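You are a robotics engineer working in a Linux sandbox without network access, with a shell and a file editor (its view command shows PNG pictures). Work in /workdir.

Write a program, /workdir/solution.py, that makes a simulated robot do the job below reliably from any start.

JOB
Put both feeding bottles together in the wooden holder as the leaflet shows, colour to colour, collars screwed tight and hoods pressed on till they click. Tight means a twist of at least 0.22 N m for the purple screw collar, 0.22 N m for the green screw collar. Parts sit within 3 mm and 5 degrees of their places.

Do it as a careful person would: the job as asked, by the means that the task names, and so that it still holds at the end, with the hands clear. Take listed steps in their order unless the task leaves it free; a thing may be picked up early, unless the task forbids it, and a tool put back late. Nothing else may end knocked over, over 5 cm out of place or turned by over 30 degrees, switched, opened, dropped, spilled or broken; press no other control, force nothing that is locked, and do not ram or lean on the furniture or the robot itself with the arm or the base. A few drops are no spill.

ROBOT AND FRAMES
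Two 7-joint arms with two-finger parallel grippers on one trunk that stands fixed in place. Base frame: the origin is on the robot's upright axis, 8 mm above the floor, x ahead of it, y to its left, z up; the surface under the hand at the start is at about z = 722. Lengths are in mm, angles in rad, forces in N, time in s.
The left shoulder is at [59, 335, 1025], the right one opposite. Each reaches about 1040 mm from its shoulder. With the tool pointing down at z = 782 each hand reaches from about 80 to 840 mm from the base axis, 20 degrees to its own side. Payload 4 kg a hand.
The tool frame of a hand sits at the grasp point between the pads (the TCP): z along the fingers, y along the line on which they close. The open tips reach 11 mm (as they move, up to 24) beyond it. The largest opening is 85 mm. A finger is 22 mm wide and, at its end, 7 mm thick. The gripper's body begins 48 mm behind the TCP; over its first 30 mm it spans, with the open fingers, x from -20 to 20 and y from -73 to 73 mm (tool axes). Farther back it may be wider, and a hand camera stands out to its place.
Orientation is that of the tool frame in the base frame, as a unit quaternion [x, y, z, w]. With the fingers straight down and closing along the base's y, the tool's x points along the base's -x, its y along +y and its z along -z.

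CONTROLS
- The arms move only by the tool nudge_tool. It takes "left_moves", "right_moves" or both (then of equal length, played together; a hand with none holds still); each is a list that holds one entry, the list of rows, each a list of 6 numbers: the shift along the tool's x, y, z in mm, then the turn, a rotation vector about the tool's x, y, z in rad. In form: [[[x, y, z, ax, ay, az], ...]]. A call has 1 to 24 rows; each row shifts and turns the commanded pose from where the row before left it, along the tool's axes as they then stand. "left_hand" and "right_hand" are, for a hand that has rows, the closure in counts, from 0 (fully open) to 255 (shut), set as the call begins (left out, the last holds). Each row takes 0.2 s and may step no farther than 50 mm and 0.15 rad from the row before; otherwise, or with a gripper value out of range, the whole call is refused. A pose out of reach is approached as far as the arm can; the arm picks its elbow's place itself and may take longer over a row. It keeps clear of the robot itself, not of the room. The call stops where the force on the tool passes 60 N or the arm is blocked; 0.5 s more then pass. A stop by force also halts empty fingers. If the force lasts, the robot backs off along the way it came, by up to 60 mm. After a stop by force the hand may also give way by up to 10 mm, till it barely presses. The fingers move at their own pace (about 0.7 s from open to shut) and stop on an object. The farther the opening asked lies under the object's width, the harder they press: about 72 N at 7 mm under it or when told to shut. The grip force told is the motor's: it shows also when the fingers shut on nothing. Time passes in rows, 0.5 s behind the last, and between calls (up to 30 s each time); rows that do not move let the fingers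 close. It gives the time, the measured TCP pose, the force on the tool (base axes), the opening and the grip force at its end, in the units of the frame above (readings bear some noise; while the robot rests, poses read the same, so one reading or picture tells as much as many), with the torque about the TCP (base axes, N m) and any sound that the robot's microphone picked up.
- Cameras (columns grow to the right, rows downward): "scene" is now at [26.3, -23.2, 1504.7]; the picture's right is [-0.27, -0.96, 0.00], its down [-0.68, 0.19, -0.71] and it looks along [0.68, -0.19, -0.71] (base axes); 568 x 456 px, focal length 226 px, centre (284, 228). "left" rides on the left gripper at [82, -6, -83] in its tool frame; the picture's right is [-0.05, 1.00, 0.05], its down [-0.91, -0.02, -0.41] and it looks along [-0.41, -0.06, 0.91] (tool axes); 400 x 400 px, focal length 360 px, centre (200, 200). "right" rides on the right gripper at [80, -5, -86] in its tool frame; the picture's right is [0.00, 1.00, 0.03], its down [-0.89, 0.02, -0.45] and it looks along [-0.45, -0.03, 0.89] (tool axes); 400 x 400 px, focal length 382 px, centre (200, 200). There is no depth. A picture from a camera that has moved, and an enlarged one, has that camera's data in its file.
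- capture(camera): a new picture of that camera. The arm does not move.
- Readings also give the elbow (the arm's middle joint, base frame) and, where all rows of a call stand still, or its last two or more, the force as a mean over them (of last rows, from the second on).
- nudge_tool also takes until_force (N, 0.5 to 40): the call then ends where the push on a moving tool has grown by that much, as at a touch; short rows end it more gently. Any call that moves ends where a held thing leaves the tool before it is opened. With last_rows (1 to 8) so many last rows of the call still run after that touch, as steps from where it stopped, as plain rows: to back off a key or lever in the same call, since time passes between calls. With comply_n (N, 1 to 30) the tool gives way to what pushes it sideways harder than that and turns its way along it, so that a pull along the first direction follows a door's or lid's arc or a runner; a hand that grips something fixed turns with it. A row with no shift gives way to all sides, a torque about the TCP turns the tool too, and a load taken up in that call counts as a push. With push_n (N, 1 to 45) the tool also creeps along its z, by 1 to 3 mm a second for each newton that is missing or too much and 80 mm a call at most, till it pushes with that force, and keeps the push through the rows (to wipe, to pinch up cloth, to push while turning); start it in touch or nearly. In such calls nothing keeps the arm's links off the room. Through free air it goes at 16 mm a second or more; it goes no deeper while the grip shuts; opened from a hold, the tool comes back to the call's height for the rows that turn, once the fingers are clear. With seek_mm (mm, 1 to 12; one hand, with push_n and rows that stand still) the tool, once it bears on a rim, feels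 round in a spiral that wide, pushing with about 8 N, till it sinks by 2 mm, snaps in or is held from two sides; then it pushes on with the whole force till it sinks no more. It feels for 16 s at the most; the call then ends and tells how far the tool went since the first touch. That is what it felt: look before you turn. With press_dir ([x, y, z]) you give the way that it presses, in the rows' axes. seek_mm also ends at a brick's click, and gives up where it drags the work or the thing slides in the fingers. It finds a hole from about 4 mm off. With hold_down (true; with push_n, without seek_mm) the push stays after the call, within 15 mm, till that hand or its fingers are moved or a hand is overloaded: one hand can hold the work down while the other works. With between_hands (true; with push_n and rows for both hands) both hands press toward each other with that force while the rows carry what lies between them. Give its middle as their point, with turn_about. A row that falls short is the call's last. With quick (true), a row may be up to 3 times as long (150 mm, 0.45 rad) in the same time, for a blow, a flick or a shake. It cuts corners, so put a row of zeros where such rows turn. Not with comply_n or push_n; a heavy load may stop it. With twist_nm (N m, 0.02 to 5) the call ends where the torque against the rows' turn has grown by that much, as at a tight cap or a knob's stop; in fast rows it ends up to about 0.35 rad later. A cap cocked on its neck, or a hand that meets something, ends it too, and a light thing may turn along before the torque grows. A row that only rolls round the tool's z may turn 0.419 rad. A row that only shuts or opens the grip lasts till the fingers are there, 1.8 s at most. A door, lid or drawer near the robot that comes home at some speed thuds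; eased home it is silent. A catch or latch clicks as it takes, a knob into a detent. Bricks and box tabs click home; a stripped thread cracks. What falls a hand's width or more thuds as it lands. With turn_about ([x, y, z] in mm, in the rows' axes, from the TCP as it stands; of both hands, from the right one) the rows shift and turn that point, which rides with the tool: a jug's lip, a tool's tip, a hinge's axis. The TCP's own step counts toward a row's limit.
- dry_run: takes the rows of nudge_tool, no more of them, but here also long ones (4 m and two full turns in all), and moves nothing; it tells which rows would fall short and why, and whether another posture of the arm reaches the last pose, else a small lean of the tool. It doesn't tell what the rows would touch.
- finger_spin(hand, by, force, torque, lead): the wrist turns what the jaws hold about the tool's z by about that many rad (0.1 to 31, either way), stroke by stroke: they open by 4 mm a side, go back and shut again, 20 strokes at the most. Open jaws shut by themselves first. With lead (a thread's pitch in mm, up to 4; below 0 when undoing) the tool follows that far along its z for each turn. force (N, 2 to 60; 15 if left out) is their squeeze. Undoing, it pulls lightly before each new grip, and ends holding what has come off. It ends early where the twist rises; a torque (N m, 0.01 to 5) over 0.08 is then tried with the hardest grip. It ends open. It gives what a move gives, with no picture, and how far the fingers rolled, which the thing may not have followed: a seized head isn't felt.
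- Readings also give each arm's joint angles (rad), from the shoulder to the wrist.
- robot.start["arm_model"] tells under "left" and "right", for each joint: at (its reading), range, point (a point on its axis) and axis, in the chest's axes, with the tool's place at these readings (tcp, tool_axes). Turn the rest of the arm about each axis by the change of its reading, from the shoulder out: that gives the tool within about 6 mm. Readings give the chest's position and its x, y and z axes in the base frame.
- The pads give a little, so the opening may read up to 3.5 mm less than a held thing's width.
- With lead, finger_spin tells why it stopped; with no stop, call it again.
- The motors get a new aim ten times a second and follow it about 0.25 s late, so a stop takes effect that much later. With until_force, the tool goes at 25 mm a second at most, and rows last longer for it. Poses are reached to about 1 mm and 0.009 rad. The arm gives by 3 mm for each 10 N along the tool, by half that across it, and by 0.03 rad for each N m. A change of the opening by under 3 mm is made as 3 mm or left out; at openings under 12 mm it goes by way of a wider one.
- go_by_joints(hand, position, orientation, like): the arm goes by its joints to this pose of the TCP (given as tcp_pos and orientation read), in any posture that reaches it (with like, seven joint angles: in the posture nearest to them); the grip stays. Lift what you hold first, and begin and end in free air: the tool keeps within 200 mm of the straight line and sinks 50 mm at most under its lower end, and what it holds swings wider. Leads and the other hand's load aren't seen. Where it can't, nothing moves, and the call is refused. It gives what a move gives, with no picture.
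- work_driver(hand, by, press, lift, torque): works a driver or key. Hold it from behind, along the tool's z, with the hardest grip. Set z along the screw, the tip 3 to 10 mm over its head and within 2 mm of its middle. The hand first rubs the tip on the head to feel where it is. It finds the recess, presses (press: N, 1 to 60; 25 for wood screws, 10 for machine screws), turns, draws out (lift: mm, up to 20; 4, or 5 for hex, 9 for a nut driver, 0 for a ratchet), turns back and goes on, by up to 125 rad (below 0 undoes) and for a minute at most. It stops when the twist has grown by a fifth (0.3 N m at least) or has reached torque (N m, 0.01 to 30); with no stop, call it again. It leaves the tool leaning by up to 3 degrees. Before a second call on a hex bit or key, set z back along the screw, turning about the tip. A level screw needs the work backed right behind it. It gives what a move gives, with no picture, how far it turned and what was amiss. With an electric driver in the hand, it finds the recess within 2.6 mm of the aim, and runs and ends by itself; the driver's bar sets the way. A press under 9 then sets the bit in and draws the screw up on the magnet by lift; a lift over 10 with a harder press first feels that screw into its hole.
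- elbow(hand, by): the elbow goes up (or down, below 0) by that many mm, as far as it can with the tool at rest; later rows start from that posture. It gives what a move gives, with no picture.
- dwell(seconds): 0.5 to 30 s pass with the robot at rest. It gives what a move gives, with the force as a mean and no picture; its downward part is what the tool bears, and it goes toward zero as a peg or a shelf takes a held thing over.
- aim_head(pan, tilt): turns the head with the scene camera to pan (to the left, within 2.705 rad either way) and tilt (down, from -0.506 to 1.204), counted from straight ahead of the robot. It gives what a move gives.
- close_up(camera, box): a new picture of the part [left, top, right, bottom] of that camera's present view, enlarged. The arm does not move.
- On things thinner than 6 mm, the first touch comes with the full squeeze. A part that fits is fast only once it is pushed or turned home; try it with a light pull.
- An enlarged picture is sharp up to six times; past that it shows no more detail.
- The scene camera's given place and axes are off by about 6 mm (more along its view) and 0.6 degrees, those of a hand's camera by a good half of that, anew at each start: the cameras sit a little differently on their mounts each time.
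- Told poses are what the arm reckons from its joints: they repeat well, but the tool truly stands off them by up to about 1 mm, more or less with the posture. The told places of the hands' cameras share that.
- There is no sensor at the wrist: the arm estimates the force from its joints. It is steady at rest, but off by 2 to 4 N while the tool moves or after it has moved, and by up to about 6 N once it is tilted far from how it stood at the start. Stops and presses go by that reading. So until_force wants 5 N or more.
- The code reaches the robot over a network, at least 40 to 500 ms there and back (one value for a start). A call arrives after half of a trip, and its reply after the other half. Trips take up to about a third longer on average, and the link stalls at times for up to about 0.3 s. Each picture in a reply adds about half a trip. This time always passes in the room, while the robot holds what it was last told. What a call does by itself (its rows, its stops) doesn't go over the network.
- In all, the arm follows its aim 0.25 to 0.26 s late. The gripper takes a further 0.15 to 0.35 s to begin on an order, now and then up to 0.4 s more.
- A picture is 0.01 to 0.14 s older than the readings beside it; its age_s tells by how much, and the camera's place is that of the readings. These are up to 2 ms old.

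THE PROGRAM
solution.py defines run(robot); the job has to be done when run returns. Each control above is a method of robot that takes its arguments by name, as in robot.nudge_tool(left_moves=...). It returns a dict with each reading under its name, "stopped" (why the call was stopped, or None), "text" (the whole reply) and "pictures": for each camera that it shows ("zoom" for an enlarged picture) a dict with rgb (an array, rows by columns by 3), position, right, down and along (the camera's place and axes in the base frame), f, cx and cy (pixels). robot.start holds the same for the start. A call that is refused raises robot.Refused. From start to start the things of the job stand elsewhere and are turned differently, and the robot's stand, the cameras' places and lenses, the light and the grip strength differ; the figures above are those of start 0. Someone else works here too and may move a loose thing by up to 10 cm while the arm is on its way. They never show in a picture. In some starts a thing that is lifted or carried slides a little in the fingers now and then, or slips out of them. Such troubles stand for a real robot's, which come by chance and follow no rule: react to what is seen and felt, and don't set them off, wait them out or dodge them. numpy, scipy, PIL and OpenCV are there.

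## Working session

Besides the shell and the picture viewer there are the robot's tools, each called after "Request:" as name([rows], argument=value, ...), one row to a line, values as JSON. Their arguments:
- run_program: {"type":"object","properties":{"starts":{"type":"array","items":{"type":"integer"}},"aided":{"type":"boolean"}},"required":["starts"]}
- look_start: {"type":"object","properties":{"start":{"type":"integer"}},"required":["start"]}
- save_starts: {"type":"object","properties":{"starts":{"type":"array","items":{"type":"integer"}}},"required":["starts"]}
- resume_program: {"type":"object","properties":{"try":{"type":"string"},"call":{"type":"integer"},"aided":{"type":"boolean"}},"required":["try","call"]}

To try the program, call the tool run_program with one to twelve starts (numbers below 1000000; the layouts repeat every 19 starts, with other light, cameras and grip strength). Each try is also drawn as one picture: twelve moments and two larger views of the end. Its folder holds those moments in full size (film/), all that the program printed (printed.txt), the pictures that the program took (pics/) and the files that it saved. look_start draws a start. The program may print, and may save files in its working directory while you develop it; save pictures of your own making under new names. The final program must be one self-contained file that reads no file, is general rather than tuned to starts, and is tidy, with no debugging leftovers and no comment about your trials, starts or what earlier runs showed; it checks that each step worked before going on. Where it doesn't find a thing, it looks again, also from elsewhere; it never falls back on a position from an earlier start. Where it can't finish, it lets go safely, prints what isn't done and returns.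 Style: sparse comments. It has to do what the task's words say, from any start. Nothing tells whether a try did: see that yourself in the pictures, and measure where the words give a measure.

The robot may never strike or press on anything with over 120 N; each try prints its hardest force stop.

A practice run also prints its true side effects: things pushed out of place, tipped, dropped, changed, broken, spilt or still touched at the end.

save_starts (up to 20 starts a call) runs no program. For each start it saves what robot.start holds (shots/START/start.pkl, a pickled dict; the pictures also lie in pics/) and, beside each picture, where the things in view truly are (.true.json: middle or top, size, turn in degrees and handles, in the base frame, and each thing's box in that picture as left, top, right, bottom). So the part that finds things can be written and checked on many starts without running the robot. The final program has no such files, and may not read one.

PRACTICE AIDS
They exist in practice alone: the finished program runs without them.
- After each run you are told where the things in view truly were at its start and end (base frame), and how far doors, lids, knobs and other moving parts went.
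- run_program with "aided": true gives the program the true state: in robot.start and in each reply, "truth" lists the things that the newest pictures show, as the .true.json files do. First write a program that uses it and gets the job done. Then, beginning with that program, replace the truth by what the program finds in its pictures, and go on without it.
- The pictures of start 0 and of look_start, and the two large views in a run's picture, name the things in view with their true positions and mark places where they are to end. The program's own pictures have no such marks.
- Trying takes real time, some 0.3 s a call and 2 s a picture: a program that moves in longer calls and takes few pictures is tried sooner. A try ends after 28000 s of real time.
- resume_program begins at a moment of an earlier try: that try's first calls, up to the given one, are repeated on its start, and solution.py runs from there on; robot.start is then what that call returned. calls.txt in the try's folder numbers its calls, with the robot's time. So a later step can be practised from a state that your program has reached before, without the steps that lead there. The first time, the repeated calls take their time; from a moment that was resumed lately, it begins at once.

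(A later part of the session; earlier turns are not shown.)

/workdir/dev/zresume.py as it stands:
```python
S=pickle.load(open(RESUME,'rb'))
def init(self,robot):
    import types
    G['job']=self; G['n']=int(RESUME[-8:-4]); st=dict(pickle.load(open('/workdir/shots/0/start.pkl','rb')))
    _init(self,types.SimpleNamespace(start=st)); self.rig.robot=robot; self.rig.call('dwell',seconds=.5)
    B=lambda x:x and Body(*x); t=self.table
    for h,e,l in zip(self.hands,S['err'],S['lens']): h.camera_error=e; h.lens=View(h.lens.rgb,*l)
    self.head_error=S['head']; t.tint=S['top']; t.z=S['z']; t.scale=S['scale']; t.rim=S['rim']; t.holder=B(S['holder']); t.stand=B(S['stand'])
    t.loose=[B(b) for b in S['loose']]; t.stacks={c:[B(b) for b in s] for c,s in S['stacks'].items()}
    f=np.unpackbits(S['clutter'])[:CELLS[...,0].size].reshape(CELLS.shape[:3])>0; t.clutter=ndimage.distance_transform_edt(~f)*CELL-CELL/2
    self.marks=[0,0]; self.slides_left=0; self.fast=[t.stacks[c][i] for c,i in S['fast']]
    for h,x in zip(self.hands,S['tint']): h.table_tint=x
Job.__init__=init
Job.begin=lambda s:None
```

```bash
cd /workdir; cat src/f_arm.py src/g_plan.py
```

```text
# ---------------------------------------------------------------- arms

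LINKS = (420.8, 314.4, 309.5)
PAD = 11
PAD_BALLS = 12
# An arm that is held farther than this off its aim counts as blocked.
MOST_GIVE = 38


class Rig:
    """The robot with its latest readings."""

    def __init__(self, robot):
        self.robot, self.readings = robot, robot.start

    def call(self, control, **arguments):
        try:
            reply = getattr(self.robot, control)(**arguments)
        except self.robot.Refused as refusal:
            raise Refusal(f"{control} was refused: {refusal}") from None
        if "left_tcp_pos" in reply:
            self.readings = reply
        return reply


class Hand:
    """One arm. `held` is the body in its fingers, in the tool's frame."""

    def __init__(self, rig, name):
        self.rig, self.name, self.side = rig, name, SIDES[name]
        self.shoulder = np.array(rig.readings["chest position"]) + [60, 329 * self.side, 0]
        self.signs = np.array([-self.side, 1, self.side, 1, self.side, 1, self.side])
        self.rest = self.shoulder + [270, 190 * self.side, 35], tool_axes(0.6 * self.side)
        view = View.of(rig.readings["pictures"][name])
        self.lens = View(view.rgb, (view.eye - self.p) @ self.R, view.axes @ self.R, view.f, view.centre)
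        self.camera_error, self.table_tint = np.zeros(6), np.zeros(3)
        self.held = None

    def reading(self, what):
        return np.array(self.rig.readings[f"{self.name}_{what}"], float)

    @property
    def p(self):
        return self.reading("tcp_pos")

    @property
    def R(self):
        return Rotation.from_quat(self.reading("orientation")).as_matrix()

    @property
    def q(self):
        return self.reading("joint angles") * self.signs

    @property
    def opening(self):
        return float(self.reading("grip_width"))

    @property
    def grips(self):
        return self.reading("grip_force") > 0.7 and self.opening > 3

    @property
    def load(self):
        return self.held.carried(self.p, self.R)

    @property
    def load_tilt(self):
        return float(np.arctan2(self.held.axis[0], -self.held.axis[2]))

    def leaning_out(self, place, lean, yaw, tilt):
        """Tool axes that lean from the shoulder toward a place; the yaw counts from that direction."""
        return turn(UP * heading(place - self.shoulder)) @ turn([0, -lean, 0]) @ tool_axes(yaw, tilt)

    def joints(self, p, R, like=np.zeros(7)):
        """The joint angles for a pose with the elbow up and the forearm rolled as in `like`, or None."""
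        upper, fore, hand = LINKS
        wrist = p - R[:, 2] * hand - self.shoulder
        bend = (wrist @ wrist - upper ** 2 - fore ** 2) / (2 * upper * fore)
        if not -0.78 < bend < 0.93 or wrist[0] < 120:
            return None
        elbow = np.arccos(bend)
        lift = angle(wrist, UP) - np.arcsin(fore * np.sin(elbow) / length(wrist))
        M = (turn(UP * heading(wrist)) @ turn([0, lift + elbow, 0])).T @ R
        roll = like[4] + wrap(2 * (heading(M[:, 2]) - like[4])) / 2
        M = turn(-UP * roll) @ M
        q = np.array([heading(wrist), lift, 0, elbow, roll, np.arctan2(M[0, 2], M[2, 2]),
                      np.arctan2(-M[1, 0], -M[1, 1])])
        return q if abs(q[5]) < 1.95 and (abs(q[6]) < 2.85 or like.any()) else None

    def chain(self, q):
        """The shoulder, elbow, wrist and TCP at these joint angles, and the tool's axes."""
        points, R = [self.shoulder], np.eye(3)
        for k, link in enumerate(LINKS):
            R = R @ turn(UP * q[2 * k]) @ turn([0, q[2 * k + 1], 0])
            points.append(points[-1] + R[:, 2] * link)
        return np.array(points), R @ turn(UP * (q[6] + np.pi))

    def balls(self, p, R, q, opening):
        """Balls (x, y, z, radius) that fill the finger pads, then the rest of the hand and the arm."""
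        half, tip = opening / 2, tip_reach(opening)
        finger = np.array([(6, half + 4, tip - 5, 5.5), (5, half + 7, tip - 15, 8), (5, half + 7, tip - 29, 8),
                           (8, half + 10, tip - 44, 10), (7, half + 25, tip - 53, 11),
                           (7, half / 2 + 44, tip - 77, 12), (7, 62, tip - 101, 12), (0, 13, -71, 21)])
        fingers = (finger[:, None] * [[1, 1, 1, 1], [-1, 1, 1, 1], [1, -1, 1, 1], [-1, -1, 1, 1]]).reshape(-1, 4)
        camera = self.lens.eye - 17 * self.lens.axes[2]
        balls = np.vstack([fingers, [(*camera, 24), (-45, 0, -106, 28), (58, 20, -160, 32), (58, -20, -160, 32)],
                           [(0, 0, z, 45) for z in (-135, -190, -250)]])
        balls[:, :3] = p + balls[:, :3] @ R.T
        joints = self.chain(q)[0]
        arm = np.vstack([np.linspace(joints[0], joints[1], 7), np.linspace(joints[1], joints[2], 7)])
        return np.vstack([balls, np.c_[arm, np.full(len(arm), 58)]])

    def present_balls(self):
        return self.balls(self.p, self.R, self.q, self.opening)

    def nudge(self, rows, **options):
        for first in range(0, len(rows), 24):
            moves = {f"{self.name}_moves": [np.array(rows[first:first + 24], float).tolist()]}
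            reply = self.rig.call("nudge_tool", **moves, **options)
            if reply["stopped"]:
                break
        return reply

    def follow(self, poses, **options):
        path = [(self.p, self.R), *poses]
        return self.nudge([[*(b - a) @ A, *turn_of(A.T @ B)] for (a, A), (b, B) in zip(path, path[1:])], **options)

    def move(self, p, R=None, step=30.0, **options):
        """A straight move in rows of at most `step` mm."""
        p0, R0 = self.p, self.R
        w = np.zeros(3) if R is None else turn_of(R @ R0.T)
        n = int(max(length(p - p0) / step, length(w) / 0.12)) + 1
        return self.follow([(p0 + (p - p0) * k / n, turn(w * k / n) @ R0) for k in range(1, n + 1)], **options)

    def settle(self, p, R):
        """A straight move that is repeated till the tool is just there."""
        for _ in range(3):
            if self.move(p, R)["stopped"]:
                raise Trouble(f"the {self.name} hand was stopped on its way")
            if length(self.p - p) < 0.5:
                break

    def swing_to(self, p, R, q):
        """Goes by the joints to a pose and a posture, in legs that are straight enough to be taken as they are."""
        def leg(place, axes, posture):
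            reply = self.rig.call("go_by_joints", hand=self.name, position=place.tolist(),
                                  orientation=Rotation.from_matrix(axes).as_quat().tolist(),
                                  like=(posture * self.signs).tolist())
            if reply["stopped"] or length(self.p - place) > 15:
                raise Trouble(f"the {self.name} hand was stopped on its way: {reply['stopped']}")

        def legs(n):
            for between in np.linspace(self.q, q, n + 1)[1:-1]:
                joints, axes = self.chain(between)
                with contextlib.suppress(Refusal):
                    leg(joints[-1], axes, between)
            leg(p, R, q)

        arc = np.array([self.chain(between)[0][-1] for between in np.linspace(self.q, q, 12)])
        bulge = cdist(arc, np.linspace(arc[0], arc[-1], 30)).min(axis=1).max()
        sag = arc[[0, -1], 2].min() - arc[:, 2].min()
        try:
            legs(int(np.sqrt(max(bulge / 150, sag / 30))) + 1)
        except Refusal:
            legs(5)

    def grip(self, opening):
        for _ in range(5):
            if not self.nudge([np.zeros(6)] * 3, **{f"{self.name}_hand": counts(opening)})["stopped"]:
                break

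    def press(self, force):
        """Pushes straight down with a force, or till something snaps. Gives the way back and whether it did."""
        height, idle = self.p[2], self.reading("contact_force")[2]
        depth, push, stiffness, snapped = 0.0, 0.0, 2.6, False
        while push < force - 3 and not snapped:
            step = min((force - push) / stiffness, MOST_GIVE - max(idle, 0) - depth + height - self.p[2])
            if step < 1:
                break
            reply = self.move(self.p - UP * step, step=4)
            snapped = any(sound in str(reply.get("heard")) for sound in ("snap", "click"))
            if reply["stopped"]:
                return np.zeros(3), snapped
            gain = self.reading("contact_force")[2] - idle - push
            depth, push, stiffness = depth + step, push + gain, np.clip(gain / step, 1.4, 5)
            if height - self.p[2] > 18:
                break
        return UP * depth, snapped

    def camera(self, p, R):
        lens = self.lens
        return View(lens.rgb, p + R @ lens.eye, lens.axes @ R.T, lens.f, lens.centre).corrected(self.camera_error)

    def screens(self, p, R):
        """What of the hand hides things from its camera."""
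        return [Fingers(p, R, self.opening)] + ([self.held.carried(p, R)] if self.held else [])

    def look(self, body=None, margin=0.0):
        """A picture, enlarged to a body and a margin round it."""
        if body is None:
            picture = self.rig.call("capture", camera=self.name)["pictures"][self.name]
        else:
            view = self.camera(self.p, self.R)
            pixels = np.clip(view.project(body.surface), 0, view.size)
            side = np.ptp(pixels, axis=0).max() + 2 * margin / view.mm_per_pixel(body.middle)
            side = int(np.clip(side, view.size.min() / 6, view.size.min()))
            corner = np.clip((pixels.min(axis=0) + pixels.max(axis=0) - side) / 2, 0, view.size - side).astype(int)
            box = [*corner.tolist(), *(corner + side).tolist()]
            picture = self.rig.call("close_up", camera=self.name, box=box)["pictures"]["zoom"]
        return View.of(picture).corrected(self.camera_error)


# ---------------------------------------------------------------- planning

# The width at which a part is gripped, and the height on it down to which the fingers reach.
GRIPS = {"bottle": (52, 66), "insert": (22.4, 11.2), "tube": (15, 91), "teat": (27.6, 6),
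         "collar": (46.5, 3), "hood": (48, 14), "holder": (52, 23)}
# A grip that comes from a part's foot end takes it by its middle, where these have another width.
GIRTHS = {"insert": 35.6, "tube": 8.4}
STEADY_AT = 58
TILTS = (0, 0.15, 0.3, 0.45, 0.6, 0.75, 0.9, 1.05, 1.2, 1.4, 1.9, 2.1, 2.4, 2.75, np.pi,
         -0.2, -0.45, -0.7, -0.9, -1.1, -1.4, -1.9, -2.1, -2.4, -2.75)
# How much wider than a part the fingers are opened.
SPARE, SNUG = 20, 11
# The lean from which a flat part that is let go drops onto its foot.
RIGHTING = 0.95
# The holder has to stay within 50 mm and 30 degrees of its place.
MOST_SHIFT, MOST_TURN = 43, 0.45


def width_of(body, tilt=0.0):
    return (abs(tilt) > 1.7 and GIRTHS.get(body.kind) or GRIPS[body.kind][0]) * body.scale


def grasp_pose(body, yaw, tilt, low=None):
    """The tool's pose for a grip across the body's axis; yaw and tilt count in the body's frame."""
    R = body.R @ tool_axes(yaw, tilt)
    corner = np.sign(tilt) * PAD * (R[:, 0] - np.cos(2 * tilt) * body.R @ level(yaw))
    tip = body.at(low or GRIPS[body.kind][1]) + corner if abs(tilt) < 1.7 else body.middle + 6 * R[:, 2]
    lift = max(0, body.bottom + 2 + PAD * abs(R[2, 0]) - tip[2])
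    tip = tip + lift * (UP - 0.45 * body.axis * (body.kind == "tube" and abs(tilt) < 1.3))
    return tip - R[:, 2] * tip_reach(width_of(body, tilt)), R


def lowest_tip(R, opening=0.0):
    """From the TCP to between the points where the finger tips touch something level."""
    return R[:, 2] * tip_reach(opening) - PAD * R[:, 0] * (R[2, 0] > 0.05)


def overturned(body):
    """Whether a flat part lies so that it can only be gripped from its foot end."""
    return body.kind in ("insert", "collar") and body.lean > 2.05


def cheapest(options):
    return min(options, key=lambda option: option[0])


def ball_gap(a, b):
    return float((cdist(a[:, :3], b[:, :3]) - a[:, 3:] - b[:, 3]).min())


class Planner:
    """Chooses hands, grips, viewpoints and paths that are in reach and clear of things."""

    def __init__(self, table, hands):
        self.table, self.hands = table, hands
        self.tried = []

    def other(self, hand):
        return self.hands[hand is self.hands[0]]

    def gap(self, hand, p, R, q, but=()):
        """How far the hand and its load keep off the table, its things and the other arm."""
        balls = hand.balls(p, R, q, hand.opening)
        if hand.held:
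            balls = np.vstack([balls, dots(hand.held.carried(p, R).surface[::9])])
        return min(self.table.clearance(balls, but), (balls[:, 2] - balls[:, 3]).min() - self.table.z,
                   ball_gap(balls, self.other(hand).present_balls()))

    def clear_poses(self, hand, poses, gap):
        return [(p, R) for p, R in poses if (q := hand.joints(p, R)) is not None and self.gap(hand, p, R, q) > gap]

    def effort(self, hand, body, yaw, tilt, but, rise=70.0, low=None, spare=SPARE):
        """How awkward it is to come down on a body with this grip."""
        p, R = grasp_pose(body, yaw, tilt, low)
        if R[2, 2] > 0.05:
            return np.inf
        q, raised = hand.joints(p, R), hand.joints(p + UP * rise, R)
        if q is None or raised is None:
            return np.inf
        balls = hand.balls(p, R, q, width_of(body, tilt) + spare)
        heights = balls[:, 2] - balls[:, 3]
        gap = min(self.table.clearance(balls, but), heights[PAD_BALLS:].min() - self.table.z)
        if gap < -6 or heights.min() < min(body.bottom, self.table.z):
            return np.inf
        strain = sum(max(0, 0.7 - j[3], 10 * (j[3] - 2.35)) + 3 * max(0, 0.45 - abs(j[5])) for j in (q, raised))
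        return strain + 0.12 * abs(q[6]) + 0.2 * abs(q[4]) + max(0, 18 - gap) ** 2 / 80 + 2 * max(0, 2 - gap)

    def best_yaw(self, hand, body, tilt, but, rise=70.0):
        across = heading(body.R[2])
        ways = [(3 * abs(roll), across + half + roll) for half in (0, np.pi) for roll in (0, -0.2, 0.2, -0.42, 0.42)]
        ways = [(0, yaw) for yaw in HEADINGS] if abs(body.axis[2]) > 0.95 else ways
        return cheapest((cost + self.effort(hand, body, yaw, tilt, but, rise), yaw) for cost, yaw in ways)

    def carry(self, body, goal, beside, rise):
        """The cheapest way to take a body to a goal in one grip: (cost, hand, tilt, yaw there, yaw at the goal)."""
        ways, picks, puts = [], [], []
        for hand, tilt in itertools.product(self.hands, [t for t in TILTS if abs(t) > 1.7 or not overturned(body)]):
            hides_tip = body.kind == "tube" and (0.5 < tilt < 1 or tilt < -0.3)
            failures = sum(h is hand and abs(t - tilt) < 0.25 for h, t in self.tried)
            slant = abs(tilt) + 0.2 * (tilt < 0) + 1.5 * hides_tip + max(0, failures - 1) ** 2 / 2
            pick, yaw = self.best_yaw(hand, body, tilt, [body])
            put, goal_yaw = self.best_yaw(hand, goal, tilt, [body, *beside], rise)
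            ways.append((pick + put + slant, hand, tilt, yaw, goal_yaw))
            picks.append(pick + slant / 2)
            puts.append(put + slant)
        return cheapest(ways), min(picks) + min(puts)

    def stopover(self, body, goal, beside, rise):
        """The way to a bare place where a body can be gripped better for its goal, and the body as it is left there."""
        later = Planner(copy.copy(self.table), self.hands)
        later.table.loose = [b for b in self.table.loose if b is not body]
        options, spots, stands = [(np.inf, np.inf)], later.table.free_spots()[:5], body.kind != "tube"
        for lean in [RIGHTING * overturned(body)] * stands + FALLEN[body.kind]:
            rest = body.posed(body.p, turn([0, lean, 0]))
            for spot in spots:
                upright, there = body.posed(spot, np.eye(3)), rest.posed(rest.p + spot - rest.middle).resting(spot[2])
                for stop in [there.turned(turn(UP * a), spot) for a in (HEADINGS[::3] if 0 < lean < 3 else [0])]:
                    way = self.carry(body, stop, [], 70)[0]
                    if way[0] < cheapest(options)[0]:
                        onward = later.carry(stop if lean > RIGHTING else upright, goal, beside, rise)[0][0]
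                        if lean > RIGHTING and stands:
                            onward = min(onward, 2 + later.carry(stop, upright, [], 70)[0][0])
                        options.append((way[0] + min(onward, 20), *way, stop))
                if cheapest(options)[0] < 4 + 2 * body.lean:
                    return cheapest(options)[1:]
            if cheapest(options)[0] < 14:
                break
        return cheapest(options)[1:]

    def dragging(self, body):
        """How shut finger tips, behind a body or on it, draw it to a freer place: (hand, place, axes, shift)."""
        table, options = self.table, [(np.inf,)]
        for a, behind in itertools.product(HEADINGS[::2], (True, False)):
            way = level(a)
            places = [body.middle + far * way for far in (15, 50)]
            room = sum(min(45, table.clearance(dots(place), [body])) for place in places)
            cost = 0.2 * length(places[1][:2] - [560, 0]) - room - 8 * behind
            back = ((body.middle - body.surface) @ way).max() + 16 if behind else -5
            for hand, tilt, yaw in itertools.product(self.hands, (0, 0.3, 0.6, 0.9), HEADINGS[::3]):
                R, shift = tool_axes(yaw, tilt), (50 + 10 * behind) * way
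                p = body.middle - back * way - lowest_tip(R)
                poses = [(place, R, hand.joints(place, R)) for place in (p + 4 * UP, p + 60 * UP, p + shift + 4 * UP)]
                if cost + 8 * tilt > cheapest(options)[0] or any(q is None for _, _, q in poses):
                    continue
                gap = min(table.clearance(hand.balls(*pose, 0), [body]) for pose in poses)
                if gap > -8 and not (behind and min(table.clearance(hand.balls(*pose, 0)) for pose in poses[:2]) < 0):
                    options.append((cost + 8 * tilt + 4 * max(0, 6 - gap), hand, p, R, shift))
        if len(options) == 1 or (body.kind in ("bottle", "tube") and body.lean < 0.3):
            raise Trouble(f"the {body.kind} is out of reach")
        return cheapest(options)[1:]

    def vantage(self, hand, p, R, body):
        """A pose near (p, R) from which the hand's camera sees as much as it can of a body."""
        others, options = self.table.bodies(but=[body]), [(np.inf,)]
        sideways = [np.zeros(3)] + [level(a) * r for r in (30, 60) for a in HEADINGS[::3]]
        sights = [hand.lens.eye + far * np.array([x, y, 1]) @ hand.lens.axes
                  for x in (-0.25, 0, 0.25) for y in (-0.2, 0.1, 0.35) for far in (200, 270, 340)]
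        places = [p + UP * up + side for up in (0, 35, 70, 120) for side in sideways]
        for nod, spin in itertools.product((0, -0.3, -0.6, 0.3), (0, 0.5, -0.5)):
            axes = turn(UP * spin) @ R @ turn([0, nod, 0])
            for place in places + [body.middle - axes @ sight for sight in sights]:
                near_edge = max(0, min(110, self.table.inset(p)) - self.table.inset(place)) if hand.held else 0
                detour = 0.002 * (length(place - p) + near_edge) + 0.7 * abs(nod) + 0.4 * abs(spin)
                q = hand.joints(place, axes) if detour < cheapest(options)[0] else None
                if q is None or self.gap(hand, place, axes, q) < 12:
                    continue
                view = hand.camera(place, axes)
                end_on = max(0, 0.25 - angle(view.eye - body.middle, body.axis)) * (body.kind in ("bottle", "hood"))
                shown = share_shown(view, body, hand.screens(place, axes) + others)
                options.append((1 - shown + end_on + detour, place, axes))
        if len(options) == 1:
            raise Trouble(f"there is no clear view of the {body.kind}")
        return cheapest(options)[1:]

    def path(self, hand, p, R):
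        """Three poses that lead to (p, R) over whatever stands between, and the posture at the second; or None."""
        def raised(place, axes, z):
            place = at_height(place, max(place[2], z))
            inward = -level(heading(place - axes[:, 2] * LINKS[2] - hand.shoulder))
            places = (place + inward * d for d in (0, 15, -15, 30, -30, 60, -60, 100, 150))
            return next(((v, axes) for v in places if hand.joints(v, axes) is not None), None)

        options = [(-3, None)]
        for z in min(p[2], hand.p[2]) + np.arange(0, 330, 30):
            poses = [raised(hand.p, hand.R, 0), raised(hand.p, hand.R, z), raised(p, R, z), (p, R)]
            if None in poses or hand.joints(p, R) is None:
                continue
            qs = [hand.joints(*pose, like) for pose, like in zip(poses, [hand.q] * 2 + [hand.joints(p, R)] * 2)]
            gaps = []
            for k, straight in enumerate((True, False, True)):
                n = int(abs(qs[k + 1] - qs[k]) @ [25, 20, 0, 15, 8, 8, 3]) + 2
                for q, place in zip(np.linspace(qs[k], qs[k + 1], n), np.linspace(poses[k][0], poses[k + 1][0], n)):
                    joints, axes = hand.chain(q)
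                    gaps.append(self.gap(hand, *((place, poses[k][1]) if straight else (joints[-1], axes)), q))
            if min(gaps) > min(25, gaps[0] - 1, gaps[-1] - 1):
                return *poses[1:], qs[2]
            options.append((-min(gaps), (*poses[1:], qs[2])))
        return cheapest(options)[1]

    def screwing(self, stack):
        """How a collar is best turned: cost, (hand, first yaw, tilt, stroke), the other hand's (yaw, tilt)."""
        bottle, collar = (b.posed(b.p, np.eye(3)) for b in (stack[0], stack[-1]))
        yaws = np.arange(48) * np.pi / 24

        def grips(hand, body, tilt, rise, low=None):
            for yaw in yaws:
                cost = self.effort(hand, body, yaw, tilt, stack, rise, low, SNUG)
                p, R = grasp_pose(body, yaw, tilt, low)
                balls = hand.balls(p, R, hand.joints(p, R), width_of(body) + SNUG) if cost < 12 else None
                yield cost, (yaw, tilt), balls

        def crowding(balls, others):
            gap = 15 if balls is None or others is None else ball_gap(balls, others)
            return max(0, 15 - gap) ** 2 / 15

        options = [(np.inf, None, None)]
        for hand in self.hands:
            helper = self.other(hand)
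            holds = [g for tilt in (1.1, 1.25, 1.4, 1.55) for g in grips(helper, bottle, tilt, 130, STEADY_AT)]
            holds = sorted((g for g in holds if g[0] < 12), key=lambda g: g[0]) + [(25, None, None)]
            for tilt in TILTS[:9]:
                turns = list(grips(hand, collar, tilt, 65))
                for cost, hold, holding in holds:
                    if cost + 2 * tilt > cheapest(options)[0]:
                        break
                    costs = [c + crowding(balls, holding) for c, _, balls in turns]
                    for steps in (2, 3, 4, 6, 8, 12, 16, 20, 24):
                        worst = np.max([np.roll(costs, k) for k in range(steps + 1)], axis=0)
                        options.append((cost + worst.min() + 2 * tilt + 10 / steps,
                                        (hand, yaws[np.argmin(worst)], tilt, yaws[steps]), hold))
        return cheapest(options)

    def holder_place(self):
        """Where the holder had best stand for screwing, there or close by, and the (hand, yaw, tilt) to slide it."""
        table, holder = self.table, self.table.holder

        def awkwardness(place):
            later = copy.copy(table)
            later.holder, later.loose = place, [b for b in table.loose if b.kind in ORDER[4:]]
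            later.stacks = {c: [Body(kind, later.seat(kind, c), table.scale) for kind in ORDER[:5]] for c in COLOURS}
            return max(Planner(later, self.hands).screwing(stack)[0] for stack in later.stacks.values())

        options = [(awkwardness(holder), holder, None)]
        inward = heading(max((hand.shoulder - holder.p for hand in self.hands), key=length))
        shifts = [np.zeros(3)] + [MOST_SHIFT * level(inward + a) for a in (0, 0.6, -0.6, 1.2, -1.2)]
        moves = [(4 + shift.any() + 2 * abs(a), shift, a) for shift in shifts for a in (0, MOST_TURN, -MOST_TURN)]
        for bother, shift, a in sorted(moves[1:], key=lambda move: move[0]):
            place = holder.posed(holder.p + shift, turn(UP * a) @ holder.R)
            room = table.clearance(dots(place.edges(UP, 4)[0] - UP * 25), [holder])
            if room > 15 and bother + 1.5 < cheapest(options)[0]:
                grips = itertools.product(self.hands, (np.pi / 2, -np.pi / 2), (0, 0.2, -0.2))
                cost, grip = cheapest((max(self.effort(hand, b, *way, [holder]) for b in (holder, place)), (hand, *way))
                                      for hand, *way in grips)
                options.append((awkwardness(place) + bother + cost, place, grip))
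        return cheapest(options)[1:]

    def reach_for(self, body, beside):
        """The handiest way to come down on a body's top: the hand and the tool's axes."""
        over = body.posed(body.top - UP * GRIPS[body.kind][1] * body.scale, np.eye(3))
        options = []
        for hand, tilt in itertools.product(self.hands, TILTS[:7]):
            cost, yaw = self.best_yaw(hand, over, tilt, beside, 45)
            options.append((cost + 2 * tilt, hand, tool_axes(yaw, tilt)))
        if not np.isfinite(cheapest(options)[0]):
            raise Trouble(f"the {body.kind} is out of reach")
        return cheapest(options)[1:]
```

```bash
cd /workdir; cat src/a_base.py src/b_shapes.py src/e_table.py
```

```text
"""Assembles two feeding bottles in their wooden holder.

The head camera maps the table. Every part is a solid of revolution, so the hand
cameras measure it by fitting its outline: on the table, in the fingers and in its
seat. Lengths are in mm; shapes are nominal and share one scale that is measured.
"""
import contextlib
import copy
import itertools
from collections import Counter

import cv2
import numpy as np
from scipy import ndimage
from scipy.optimize import least_squares
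from scipy.spatial.distance import cdist
from scipy.spatial.transform import Rotation

UP = np.array([0.0, 0.0, 1.0])
SIDES = {"left": 1, "right": -1}
COLOURS = ("purple", "green")


class Trouble(Exception):
    """A step did not work out."""


class Refusal(Trouble):
    """The robot would not carry out a call."""


# ---------------------------------------------------------------- geometry

def unit(v):
    return v / (np.linalg.norm(v, axis=-1, keepdims=True) + 1e-12)


def length(v):
    return float(np.linalg.norm(v))


def turn(w):
    return cv2.Rodrigues(np.asarray(w, float))[0]


def turn_of(R):
    return Rotation.from_matrix(R).as_rotvec()


def wrap(a):
    return (a + np.pi) % (2 * np.pi) - np.pi


def heading(v):
    return float(np.arctan2(v[1], v[0]))


def level(a):
    return np.array([np.cos(a), np.sin(a), 0.0])


def angle(a, b):
    return float(np.arccos(np.clip(unit(a) @ unit(b), -1, 1)))


def swing(a, b):
    """The shortest rotation that takes direction a to direction b."""
    w = np.cross(a, b)
    if length(w) < 1e-9:
        w = np.cross(a, [0.6, 0.8, 0.01])
    return turn(unit(w) * angle(a, b))


def at_height(p, z):
    return np.array([p[0], p[1], z], float)


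def dots(points):
    """Points as balls (x, y, z, radius) of no size."""
    return np.pad(np.atleast_2d(points), ((0, 0), (0, 1)))


def tool_axes(yaw, tilt=0.0):
    """Fingers down, camera on the side `yaw`, tips leaning to that side by `tilt`."""
    return turn(UP * yaw) @ turn([0, -tilt, 0]) @ np.diag([1.0, -1.0, -1.0])


def tip_reach(opening):
    """How far the finger tips stand beyond the TCP."""
    return float(np.interp(opening, [0, 20, 35, 45, 55, 65, 75, 85], [24.3, 24.1, 23.0, 21.7, 20.0, 17.7, 14.8, 11.2]))


def counts(opening):
    widths, closures = [0, 8.8, 18.5, 35.1, 52.5, 68.4, 85.3], [255, 230, 200, 150, 100, 50, 0]
    return int(round(float(np.interp(opening, widths, closures))))


# ---------------------------------------------------------------- shapes

class Lathe:
    """A solid of revolution. Its (r, z) profile runs up the outside and down the inside."""

    def __init__(self, outer, inner=(), rings=(), paint=None):
        self.profile = np.array(list(outer) + list(inner), float)
        self.outer = np.array(outer, float)
        self.rings = rings
        self.radius, self.height = self.outer.max(axis=0)
        self.paint = np.array(paint or [*self.profile, outer[0]], float)
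        self.solid = np.zeros((int(self.height * 8) + 3, int(self.radius * 8) + 3), np.uint8)
        cv2.fillPoly(self.solid, [np.round(self.profile * 8).astype(np.int32)], 1)
        self.solid = cv2.erode(self.solid, np.ones((3, 3), np.uint8)).astype(bool)
        self.solid[0] = False

    def hides(self, points, eye):
        """Which of the points (own frame) the solid hides from the eye."""
        way = unit(eye - points)
        middle = np.sum((UP * self.height / 2 - points) * way, axis=1)
        span = np.hypot(self.radius, self.height / 2)
        first, last = np.maximum(middle - span, 0.4), np.maximum(middle + span, 0.5)
        steps = first[:, None] + (last - first)[:, None] * np.linspace(0, 1, 70) ** 1.5
        q = points[:, None] + way[:, None] * steps[..., None]
        r = np.minimum(np.hypot(q[..., 0], q[..., 1]) * 8 + 0.5, self.solid.shape[1] - 1).astype(int)
        z = np.clip(q[..., 2] * 8 + 0.5, 0, self.solid.shape[0] - 1).astype(int)
        return self.solid[z, r].any(axis=1)

    def edges(self, eye, gap):
        """Points and tangents of the outlines and creases that the eye (own frame) sees."""
        rho, azimuth = max(np.hypot(eye[0], eye[1]), 1e-3), heading(eye)
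        corners = self.profile
        sides = np.roll(corners, -1, axis=0) - corners
        normals = unit(sides[:, ::-1] * [1, -1])
        found = []

        def circle(r, z, before, after):
            a = np.linspace(0, 2 * np.pi, max(8, int(2 * np.pi * r / gap)), endpoint=False)
            sight = np.stack([rho * np.cos(a) - r, np.full_like(a, eye[2] - z)], axis=1)
            f0, f1 = sight @ before > 0, sight @ after > 0
            sharp = before @ after < 0.75 or before is after
            a = a[(f0 != f1) | (f0 & f1 & sharp)] + azimuth
            zero = np.zeros_like(a)
            found.append(np.stack([r * np.cos(a), r * np.sin(a), z + zero, -np.sin(a), np.cos(a), zero], axis=1))

        for i, ((r, z), side, normal) in enumerate(zip(corners, sides, normals)):
            if r > 0.5:
                circle(r, z, normals[i - 1], normal)
            if abs(normal[0]) < 1e-3 or max(r, r + side[0]) < 0.5:
                continue
            c = (r * normal[0] - normal[1] * (eye[2] - z)) / (normal[0] * rho)
            if abs(c) < 1:
                n = max(1, int(round(length(side) / gap)))
                rz = corners[i] + side * ((np.arange(n) + 0.5) / n)[:, None]
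                for a in (azimuth + np.arccos(c), azimuth - np.arccos(c)):
                    lift = np.array([level(a), UP])
                    found.append(np.hstack([rz @ lift, np.tile(unit(side) @ lift, (n, 1))]))
        wall = np.array([1.0, 0.0])
        for r, z in self.rings:
            circle(r, z, wall, wall)
        found = np.vstack(found)
        found = found[~self.hides(found[:, :3], eye)]
        return found[:, :3], found[:, 3:]

    def patches(self, painted=False):
        """Quadrilaterals that cover the surface, or its coloured part."""
        rz = self.paint if painted else np.vstack([self.profile, self.profile[0]])
        a = np.linspace(0, 2 * np.pi, 17)
        grid = np.stack([np.outer(rz[:, 0], np.cos(a)), np.outer(rz[:, 0], np.sin(a)),
                         np.outer(rz[:, 1], np.ones_like(a))], axis=-1)
        return np.stack([grid[:-1, :-1], grid[1:, :-1], grid[1:, 1:], grid[:-1, 1:]], axis=2).reshape(-1, 4, 3)

    def distance(self, q):
        """A rough distance of points (own frame) from the solid."""
        z = np.clip(q[..., 2], 0, self.height)
        widest = np.maximum.accumulate(self.outer[::-1, 0])[::-1]
        out = np.hypot(q[..., 0], q[..., 1]) - np.interp(z - 4, self.outer[:, 1], widest)
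        over = np.maximum(q[..., 2] - self.height, -q[..., 2])
        return np.hypot(np.maximum(out, 0), np.maximum(over, 0)) + np.minimum(np.maximum(out, over), 0)


class Block:
    """A block with two round holes in its top, on its x axis."""

    def __init__(self, size, pitch, bore, floor):
        self.half = np.array(size[:2]) / 2
        self.height, self.pitch, self.bore, self.floor = size[2], pitch, bore, floor
        self.radius, self.profile = length(self.half), np.array([[0, 0], [0, self.height]])
        self.top = np.array([[*(self.half * k), self.height] for k in ((1, 1), (-1, 1), (-1, -1), (1, -1))])

    def hides(self, points, eye):
        way = eye - points
        on_top = points + way * ((self.height - points[:, 2]) / way[:, 2])[:, None]
        q = points[:, None] + (on_top - points)[:, None] * np.linspace(0.1, 1, 8)[:, None]
        return (points[:, 2] < self.height - 0.1) & (abs(q[..., :2]) < self.half).all(axis=2).any(axis=1)

    def edges(self, eye, gap):
        points, tangents = [], []
        for a, b in zip(self.top, np.roll(self.top, -1, axis=0)):
            f = np.linspace(0.05, 0.95, int(length(b - a) / gap / 2))[:, None]
            points.append(a + (b - a) * f)
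            tangents.append(unit(b - a) + 0 * f)
        a = np.linspace(0, 2 * np.pi, int(2 * np.pi * self.bore / gap), endpoint=False)
        for x in (-self.pitch, self.pitch):
            points.append(np.stack([x + self.bore * np.cos(a), self.bore * np.sin(a), self.height + 0 * a], axis=1))
            tangents.append(np.stack([-np.sin(a), np.cos(a), 0 * a], axis=1))
        return np.vstack(points), np.vstack(tangents)

    def patches(self, painted=False):
        top, foot = self.top, self.top * [1, 1, 0]
        return np.array([top[::-1]] + [[top[i - 1], top[i], foot[i], foot[i - 1]] for i in range(4)])

    def distance(self, q):
        return box_distance(q, np.array([*-self.half, 0]), np.array([*self.half, self.height]))


def box_distance(q, low, high):
    d = np.maximum(low - q, q - high)
    return np.linalg.norm(np.maximum(d, 0), axis=-1) + np.minimum(d.max(axis=-1), 0)


SHAPES = {
    "holder": Block((190, 86, 36), pitch=51, bore=27.2, floor=10),
    "stand": Block((90, 60, 36), pitch=25, bore=5.7, floor=6),
    "bottle": Lathe([(0, 0), (23, 0), (26, 3), (26, 90), (17, 108), (17, 122)],
                    [(15.4, 122), (15.4, 108), (24.4, 2.5), (0, 2.5)],
                    rings=[(26, 70), (26, 86)], paint=[(26, 70), (26, 86)]),
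    "insert": Lathe([(4.6, 0), (13.5, 0), (14.5, 1), (14.5, 8), (17.8, 8), (17.8, 10), (11.2, 10), (11.2, 19),
                     (10, 20)], [(6.2, 20), (4.6, 18.4)]),
    "tube": Lathe([(2, 0), (3.2, 0), (4.2, 2), (4.2, 90), (7.5, 90), (7.5, 99), (6.5, 100)], [(2, 100)]),
    "teat": Lathe([(12, 0), (17.8, 0), (17.8, 2.2), (13.9, 2.2), (13.8, 16), (11.3, 24), (5.5, 31), (4.3, 37),
                   (5.5, 40.5), (4, 44), (0, 46)], [(0, 30), (10, 22)]),
    "collar": Lathe([(19.5, 0), (23.6, 0), (23.6, 12), (21.2, 12), (21.2, 18), (20.2, 19)],
                    [(14.2, 19), (14.2, 16.5), (19.5, 16.5)]),
    "hood": Lathe([(22, 0), (24, 0), (24, 37), (14, 52), (10, 53.6), (0, 54)], [(0, 52), (22, 36)],
                  rings=[(24, 4)]),
}


class Body:
    """A shape at a place: `p` is the middle of its foot, the columns of `R` are its axes."""

    def __init__(self, kind, p, scale, R=None, colour=None, squash=1.0):
        self.kind, self.colour, self.scale, self.squash = kind, colour, scale, squash
        self.shape = SHAPES[kind]
        self.p = np.array(p, float)
        self.R = np.eye(3) if R is None else R
        self.stretch = scale * np.array([1, squash, 1])
        self.score = self.evidence = 0.0

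    @property
    def sort(self):
        return self.kind, self.colour

    @property
    def axis(self):
        return self.R[:, 2]

    @property
    def lean(self):
        return angle(self.axis, UP)

    @property
    def middle(self):
        return self.at(self.shape.height / 2)

    @property
    def top(self):
        return self.at(self.shape.height)

    @property
    def span(self):
        """The radius of a ball round the middle that holds the body."""
        return self.scale * np.hypot(self.shape.radius, self.shape.height / 2)

    @property
    def surface(self):
        return self.world(self.shape.patches()).reshape(-1, 3)

    @property
    def bottom(self):
        r, z = self.shape.profile.T * self.scale
        return self.p[2] + (z * self.axis[2] - r * length(self.axis[:2])).min()

    def at(self, height):
        return self.p + self.axis * height * self.scale

    def local(self, points):
        return (points - self.p) @ self.R / self.stretch

    def world(self, points):
        return (points * self.stretch) @ self.R.T + self.p

    def posed(self, p, R=None):
        return Body(self.kind, p, self.scale, self.R if R is None else R, self.colour, self.squash)

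    def turned(self, R, pivot):
        return self.posed(pivot + R @ (self.p - pivot), R @ self.R)

    def resting(self, z):
        """This body, raised or lowered till it touches the level z."""
        return self.posed(self.p + UP * (z - self.bottom))

    def carried(self, p, R):
        """This body, given in a frame at (p, R), in the base frame."""
        return self.posed(p + R @ self.p, R @ self.R)

    def seen_from(self, p, R):
        return self.posed(R.T @ (self.p - p), R.T @ self.R)

    def hides(self, points, eye):
        way = unit(eye - points)
        near = np.linalg.norm(np.cross(self.middle - points, way), axis=1) < self.span
        near[near] = self.shape.hides(self.local(points[near]), self.local(eye))
        return near

    def distance(self, points):
        return self.shape.distance(self.local(points)) * self.scale

    def edges(self, eye, gap):
        points, tangents = self.shape.edges(self.local(eye), gap)
        return self.world(points), unit(tangents * self.stretch) @ self.R.T

    def hole(self, sign):
        """The middle of the floor of one of a block's holes."""
        return self.world(np.array([sign * self.shape.pitch, 0, self.shape.floor]))


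class Fingers:
    """The finger pads and their links, as far as they show in a hand camera."""

    def __init__(self, p, R, opening):
        self.p, self.R, self.half, self.tip = p, R, opening / 2, tip_reach(opening)

    def hides(self, points, eye):
        q, e = (points - self.p) @ self.R, (eye - self.p) @ self.R
        hidden = np.zeros(len(q), bool)
        boxes = [([-12, self.half - 0.8, -60], [12, self.half + 9, self.tip + 1]),
                 ([-9, self.half + 7, -60], [9, self.half + 17, self.tip - 5]),
                 ([-20, self.half - 3, -90], [20, self.half + 34, self.tip - 37])]
        for (low, high), side in itertools.product(boxes, (1, -1)):
            a = q * [1, side, 1]
            way = e * [1, side, 1] - a + 1e-9
            t0, t1 = (low - a) / way, (high - a) / way
            hidden |= np.maximum(np.minimum(t0, t1).max(axis=1), 0) < np.maximum(t0, t1).min(axis=1)
        return hidden



# ---------------------------------------------------------------- the table

ORDER = ("bottle", "insert", "tube", "teat", "collar", "hood")
# Height of each part's foot over the bottle's foot: as it is put on, and screwed or pressed home.
PUT_ON = {"bottle": 0, "insert": 114, "tube": 44, "teat": 124, "collar": 118, "hood": 129.3}
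HOME = {**PUT_ON, "collar": 110.3, "hood": 122.3}
CELL = 10.0
CELLS = np.stack(np.meshgrid(np.arange(200, 1300, CELL), np.arange(-900, 900, CELL), np.arange(0, 500, CELL),
                             indexing="ij"), axis=-1)


def sort_of(kind, colour):
    return kind, None if kind in PAINTS else colour


class Table:
    """What is known of the table and the things on it."""

    def __init__(self):
        self.z, self.scale, self.tint = 728.0, 1.0, np.array([-0.24, 0.17, -0.52])
        self.rim = self.holder = self.stand = self.clutter = self.leaflet = None
        self.loose = []
        self.stacks = {colour: [] for colour in COLOURS}

    def bodies(self, but=()):
        every = [self.holder, self.stand, *self.loose, *self.stacked()]
        return [b for b in every if b and b not in but]

    def stacked(self):
        return [b for stack in self.stacks.values() for b in stack]

    def perched(self, body):
        """Whether a part leans or lies on something other than the table."""
        return body.bottom > self.z + 9 or min(abs(body.lean - lean) for lean in [0, *FALLEN[body.kind]]) > 0.06

    def afloat(self, body, but=()):
        """Whether a pose is one that a part could not stay in, having nothing to lean on."""
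        return self.perched(body) and self.clearance(dots(body.surface), but) > 8

    def inset(self, p):
        return cv2.pointPolygonTest(self.rim, (float(p[0]), float(p[1])), True)

    def bare_points(self):
        points = CELLS[::2, ::2, 0].reshape(-1, 3) + UP * self.z
        if self.rim is None:
            return points[(abs(points[:, :2] - [600, -50]) < [170, 400]).all(axis=1)]
        return points[[self.inset(p) > 20 for p in points]]

    def poses(self, kind, colour, fallen):
        """The ways in which a thing may rest on the table."""
        upright = Body(kind, UP * self.z, self.scale, colour=colour)
        if kind == "holder":
            return [upright.posed(upright.p, turn(UP * a)) for a in HEADINGS / 2]
        poses = [upright.posed(upright.at(SHAPES["stand"].floor)) if kind == "tube" else upright]
        for lean in FALLEN[kind] if fallen else ():
            poses += leaning(upright, lean, self.z)
        return poses

    def hole(self, colour):
        return self.holder.hole(1 if colour == "purple" else -1)

    def seat(self, kind, colour, heights=PUT_ON):
        """Where a part's foot goes."""
        hole, stack = self.hole(colour), self.stacks[colour]
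        return at_height(stack[0].p if stack else hole, hole[2] + heights[kind] * self.scale)

    def rim_of(self, colour):
        """The height that a part has to clear on its way to a seat."""
        return max(b.top[2] for b in [self.holder, *self.stacks[colour]])

    def move_holder(self, holder):
        """Takes the holder's new place, with what stands in it. Its x axis starts out to the left."""
        if holder.R[:, 0] @ (self.holder.R[:, 0] if self.holder else [0, 1, 0]) < 0:
            holder = holder.turned(turn(UP * np.pi), holder.p)
        self.holder = holder.posed(at_height(holder.p, self.z), turn(UP * heading(holder.R[:, 0])))
        for colour in COLOURS:
            self.move_stack(colour, self.hole(colour))

    def move_stack(self, colour, place):
        for body in self.stacks[colour]:
            body.p = at_height(place, body.p[2])

    def missing(self, known):
        sorts = [sort_of(kind, colour) for kind in ORDER for colour in COLOURS]
        for body in known:
            if body.sort in sorts:
                sorts.remove(body.sort)
        return sorts

    def take_in(self, view, held=()):
        """Renews the map from a view of the whole table; what is hidden now stays where it was."""
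        self.tint = Sighting(view, self).top_tint()
        sighting = Sighting(view, self)
        self.rim = sighting.rim()
        if self.stacked():
            holder = sighting.follow_holder()
            moved = max(min(length(holder.hole(a) - self.holder.hole(b)) for a in (1, -1)) for b in (1, -1))
            if holder.score > 0.3 and moved > 6:
                self.move_holder(holder)
        else:
            for holder in sighting.find([("holder", None)], []):
                self.move_holder(holder)
        remembered, self.loose = self.loose, [b for b in self.loose if self.perched(b)]
        known = self.bodies(but=[self.stand])
        self.loose += sighting.find(self.missing([*known, *held]), known)
        covered = sighting.covered(self.bodies())
        for body in remembered:
            apart = all(length(body.middle - b.middle) > 25 for b in self.loose)
            if apart and body.sort in self.missing([*self.bodies(), *held]) and covered[view.mask(body)].mean() > 0.3:
                self.loose.append(body)
        tubes = [b for b in self.loose if b.kind == "tube" and b.lean < 0.3]
        if tubes:
            stand = sighting.find_stand(tubes, self.bodies(but=[self.stand]))
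            self.stand = stand if stand.score > 0.4 else self.stand
        self.map_clutter(sighting)

    def map_clutter(self, sighting):
        """Whatever else stands on the table is taken to fill the space that it hides."""
        other = ~sighting.painted["table"] & ~grown(sighting.covered(self.bodies()), 5 / sighting.grain)
        filled = sighting.sample(opened(other, 24 / sighting.grain), CELLS + UP * self.z)
        filled[..., 0] &= np.array([[self.inset(p) > 10 for p in row] for row in CELLS[:, :, 0]])
        filled = np.logical_and.accumulate(filled & (CELLS[..., 2] < 290), axis=2)
        self.leaflet = CELLS[filled & sighting.sample(sighting.paper(), CELLS + UP * self.z)] + UP * self.z
        filled[-1, -1, 0] = True
        self.clutter = ndimage.distance_transform_edt(~filled) * CELL - CELL / 2

    def clearance(self, balls, but=()):
        """The least gap between balls (x, y, z, radius) and the things on the table."""
        points, radii = balls[:, :3], balls[:, 3]
        cells = (points - CELLS[0, 0, 0] - UP * self.z) / CELL
        gap = (ndimage.map_coordinates(self.clutter, cells.T, order=1, mode="nearest") - radii).min()
        for body in self.bodies(but):
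            if (np.linalg.norm(points - body.middle, axis=1) - radii).min() - body.span < min(gap, 80):
                gap = min(gap, (body.distance(points) - radii).min())
        return min(gap, 80)

    def free_spots(self):
        """Some bare places that both hands reach, the best first."""
        def room(spot):
            balls = np.array([[*spot, 25], [*(spot + UP * 110), 55]])
            return min(self.clearance(balls) + 25, self.inset(spot) - 15)

        grid, spots = [np.array([x, y, self.z]) for x in range(420, 721, 20) for y in range(-320, 321, 20)], []
        for spot in sorted(grid, key=lambda spot: 0.1 * length(spot[:2] - [500, 0]) - room(spot)):
            if not spots or (cdist([spot], spots).min() > 70 and room(spot) > 66):
                spots.append(spot)
        return spots
```

```bash
cd /workdir; cat dev/t56.py; cat dev/resume.sh; cat dev/build.sh; ls runs | tail -30; ls dev/*.py | head -80 | tr '\n' ' '
```

```text
from vt import *
import re,sys
for d in sorted(glob.glob('/workdir/runs/0[4-9]*/')):
    try: L=open(d+'log.txt').read().split('\n')
    except: continue
    st=sorted(glob.glob(d+'state*.pkl'))
    if not st: continue
    S=pickle.load(open(st[-1],'rb')); home=S['z']+134*S['scale']; out=[]
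    for i,l in enumerate(L):
        if 'push_home' in l and 't=' in l:
            prev=[x for x in L[max(0,i-5):i] if ' fit ' in x]
            if not prev or 'fit teat' not in prev[-1]: continue
            z=lambda x:float(re.search(r' p \[([^]]*)\]',x).group(1).split()[2])-home
            seg=[]
            for x in L[i+1:]:
                if 'push_home' in x: break
                seg.append(x)
            sh=[re.search(r'short (\S+)',x).group(1) for x in seg if 'lower ->' in x]; f=[x for x in seg if ' fit teat' in x]
            out.append('%.1f/%s/%.1f%s'%(z(prev[-1]),sh and sh[0],z(f[-1]) if f else 99,'L'*any('held thing' in x for x in seg)))
    if out: print(d.split('/')[-2].replace('_start',':'),*out,end=' | ')
#!/bin/bash
cd /workdir; dev/build.sh d; printf "RESUME='/workdir/runs/%s/state%04d.pkl'\n" $1 $2 >> solution.py; cat dev/zresume.py >> solution.py; [ -n "$3" ] && cat $3 >> solution.py; true
#!/bin/bash
# no arg: dev/sol.py only; d: debug solution; c: clean solution
cd /workdir; cat src/[a-z]_*.py > dev/sol.py
[ "$1" = d ] && cat dev/sol.py dev/zdebug.py > solution.py
[ "$1" = c ] && cp dev/sol.py solution.py
python3 -m py_compile dev/sol.py
060_start401
060_start402
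061_start410
061_start411
061_start412
061_start413
061_start414
061_start415
061_start416
061_start417
061_start418
061_start419
061_start420
061_start421
062_start417
063_start417
064_start417
065_start417
066_start422
066_start423
066_start424
066_start425
066_start426
066_start427
066_start428
066_start429
066_start430
066_start431
066_start432
066_start433
dev/e1.py dev/ed.py dev/kin0.py dev/lib0.py dev/mkset.py dev/mont.py dev/pm.py dev/sol.py dev/sol_old.py dev/solution_052.py dev/t1.py dev/t10.py dev/t11.py dev/t12.py dev/t13.py dev/t14.py dev/t2.py dev/t20.py dev/t21.py dev/t22.py dev/t23.py dev/t24.py dev/t25.py dev/t26.py dev/t27.py dev/t28.py dev/t29.py dev/t3.py dev/t30.py dev/t31.py dev/t32.py dev/t33.py dev/t34.py dev/t35.py dev/t36.py dev/t37.py dev/t38.py dev/t39.py dev/t4.py dev/t40.py dev/t41.py dev/t42.py dev/t43.py dev/t44.py dev/t45.py dev/t46.py dev/t47.py dev/t48.py dev/t49.py dev/t5.py dev/t50.py dev/t51.py dev/t52.py dev/t53.py dev/t54.py dev/t55.py dev/t56.py dev/t6.py dev/t7.py dev/t8.py dev/t9.py dev/vt.py dev/x0.py dev/x1.py dev/x2.py dev/x3.py dev/x4.py dev/x5.py dev/zdebug.py dev/zdrop.py dev/zdrop2.py dev/zexp1.py dev/zexp2.py dev/zexp3.py dev/zexp4.py dev/zexp5.py dev/zresume.py dev/zseed.py 
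```

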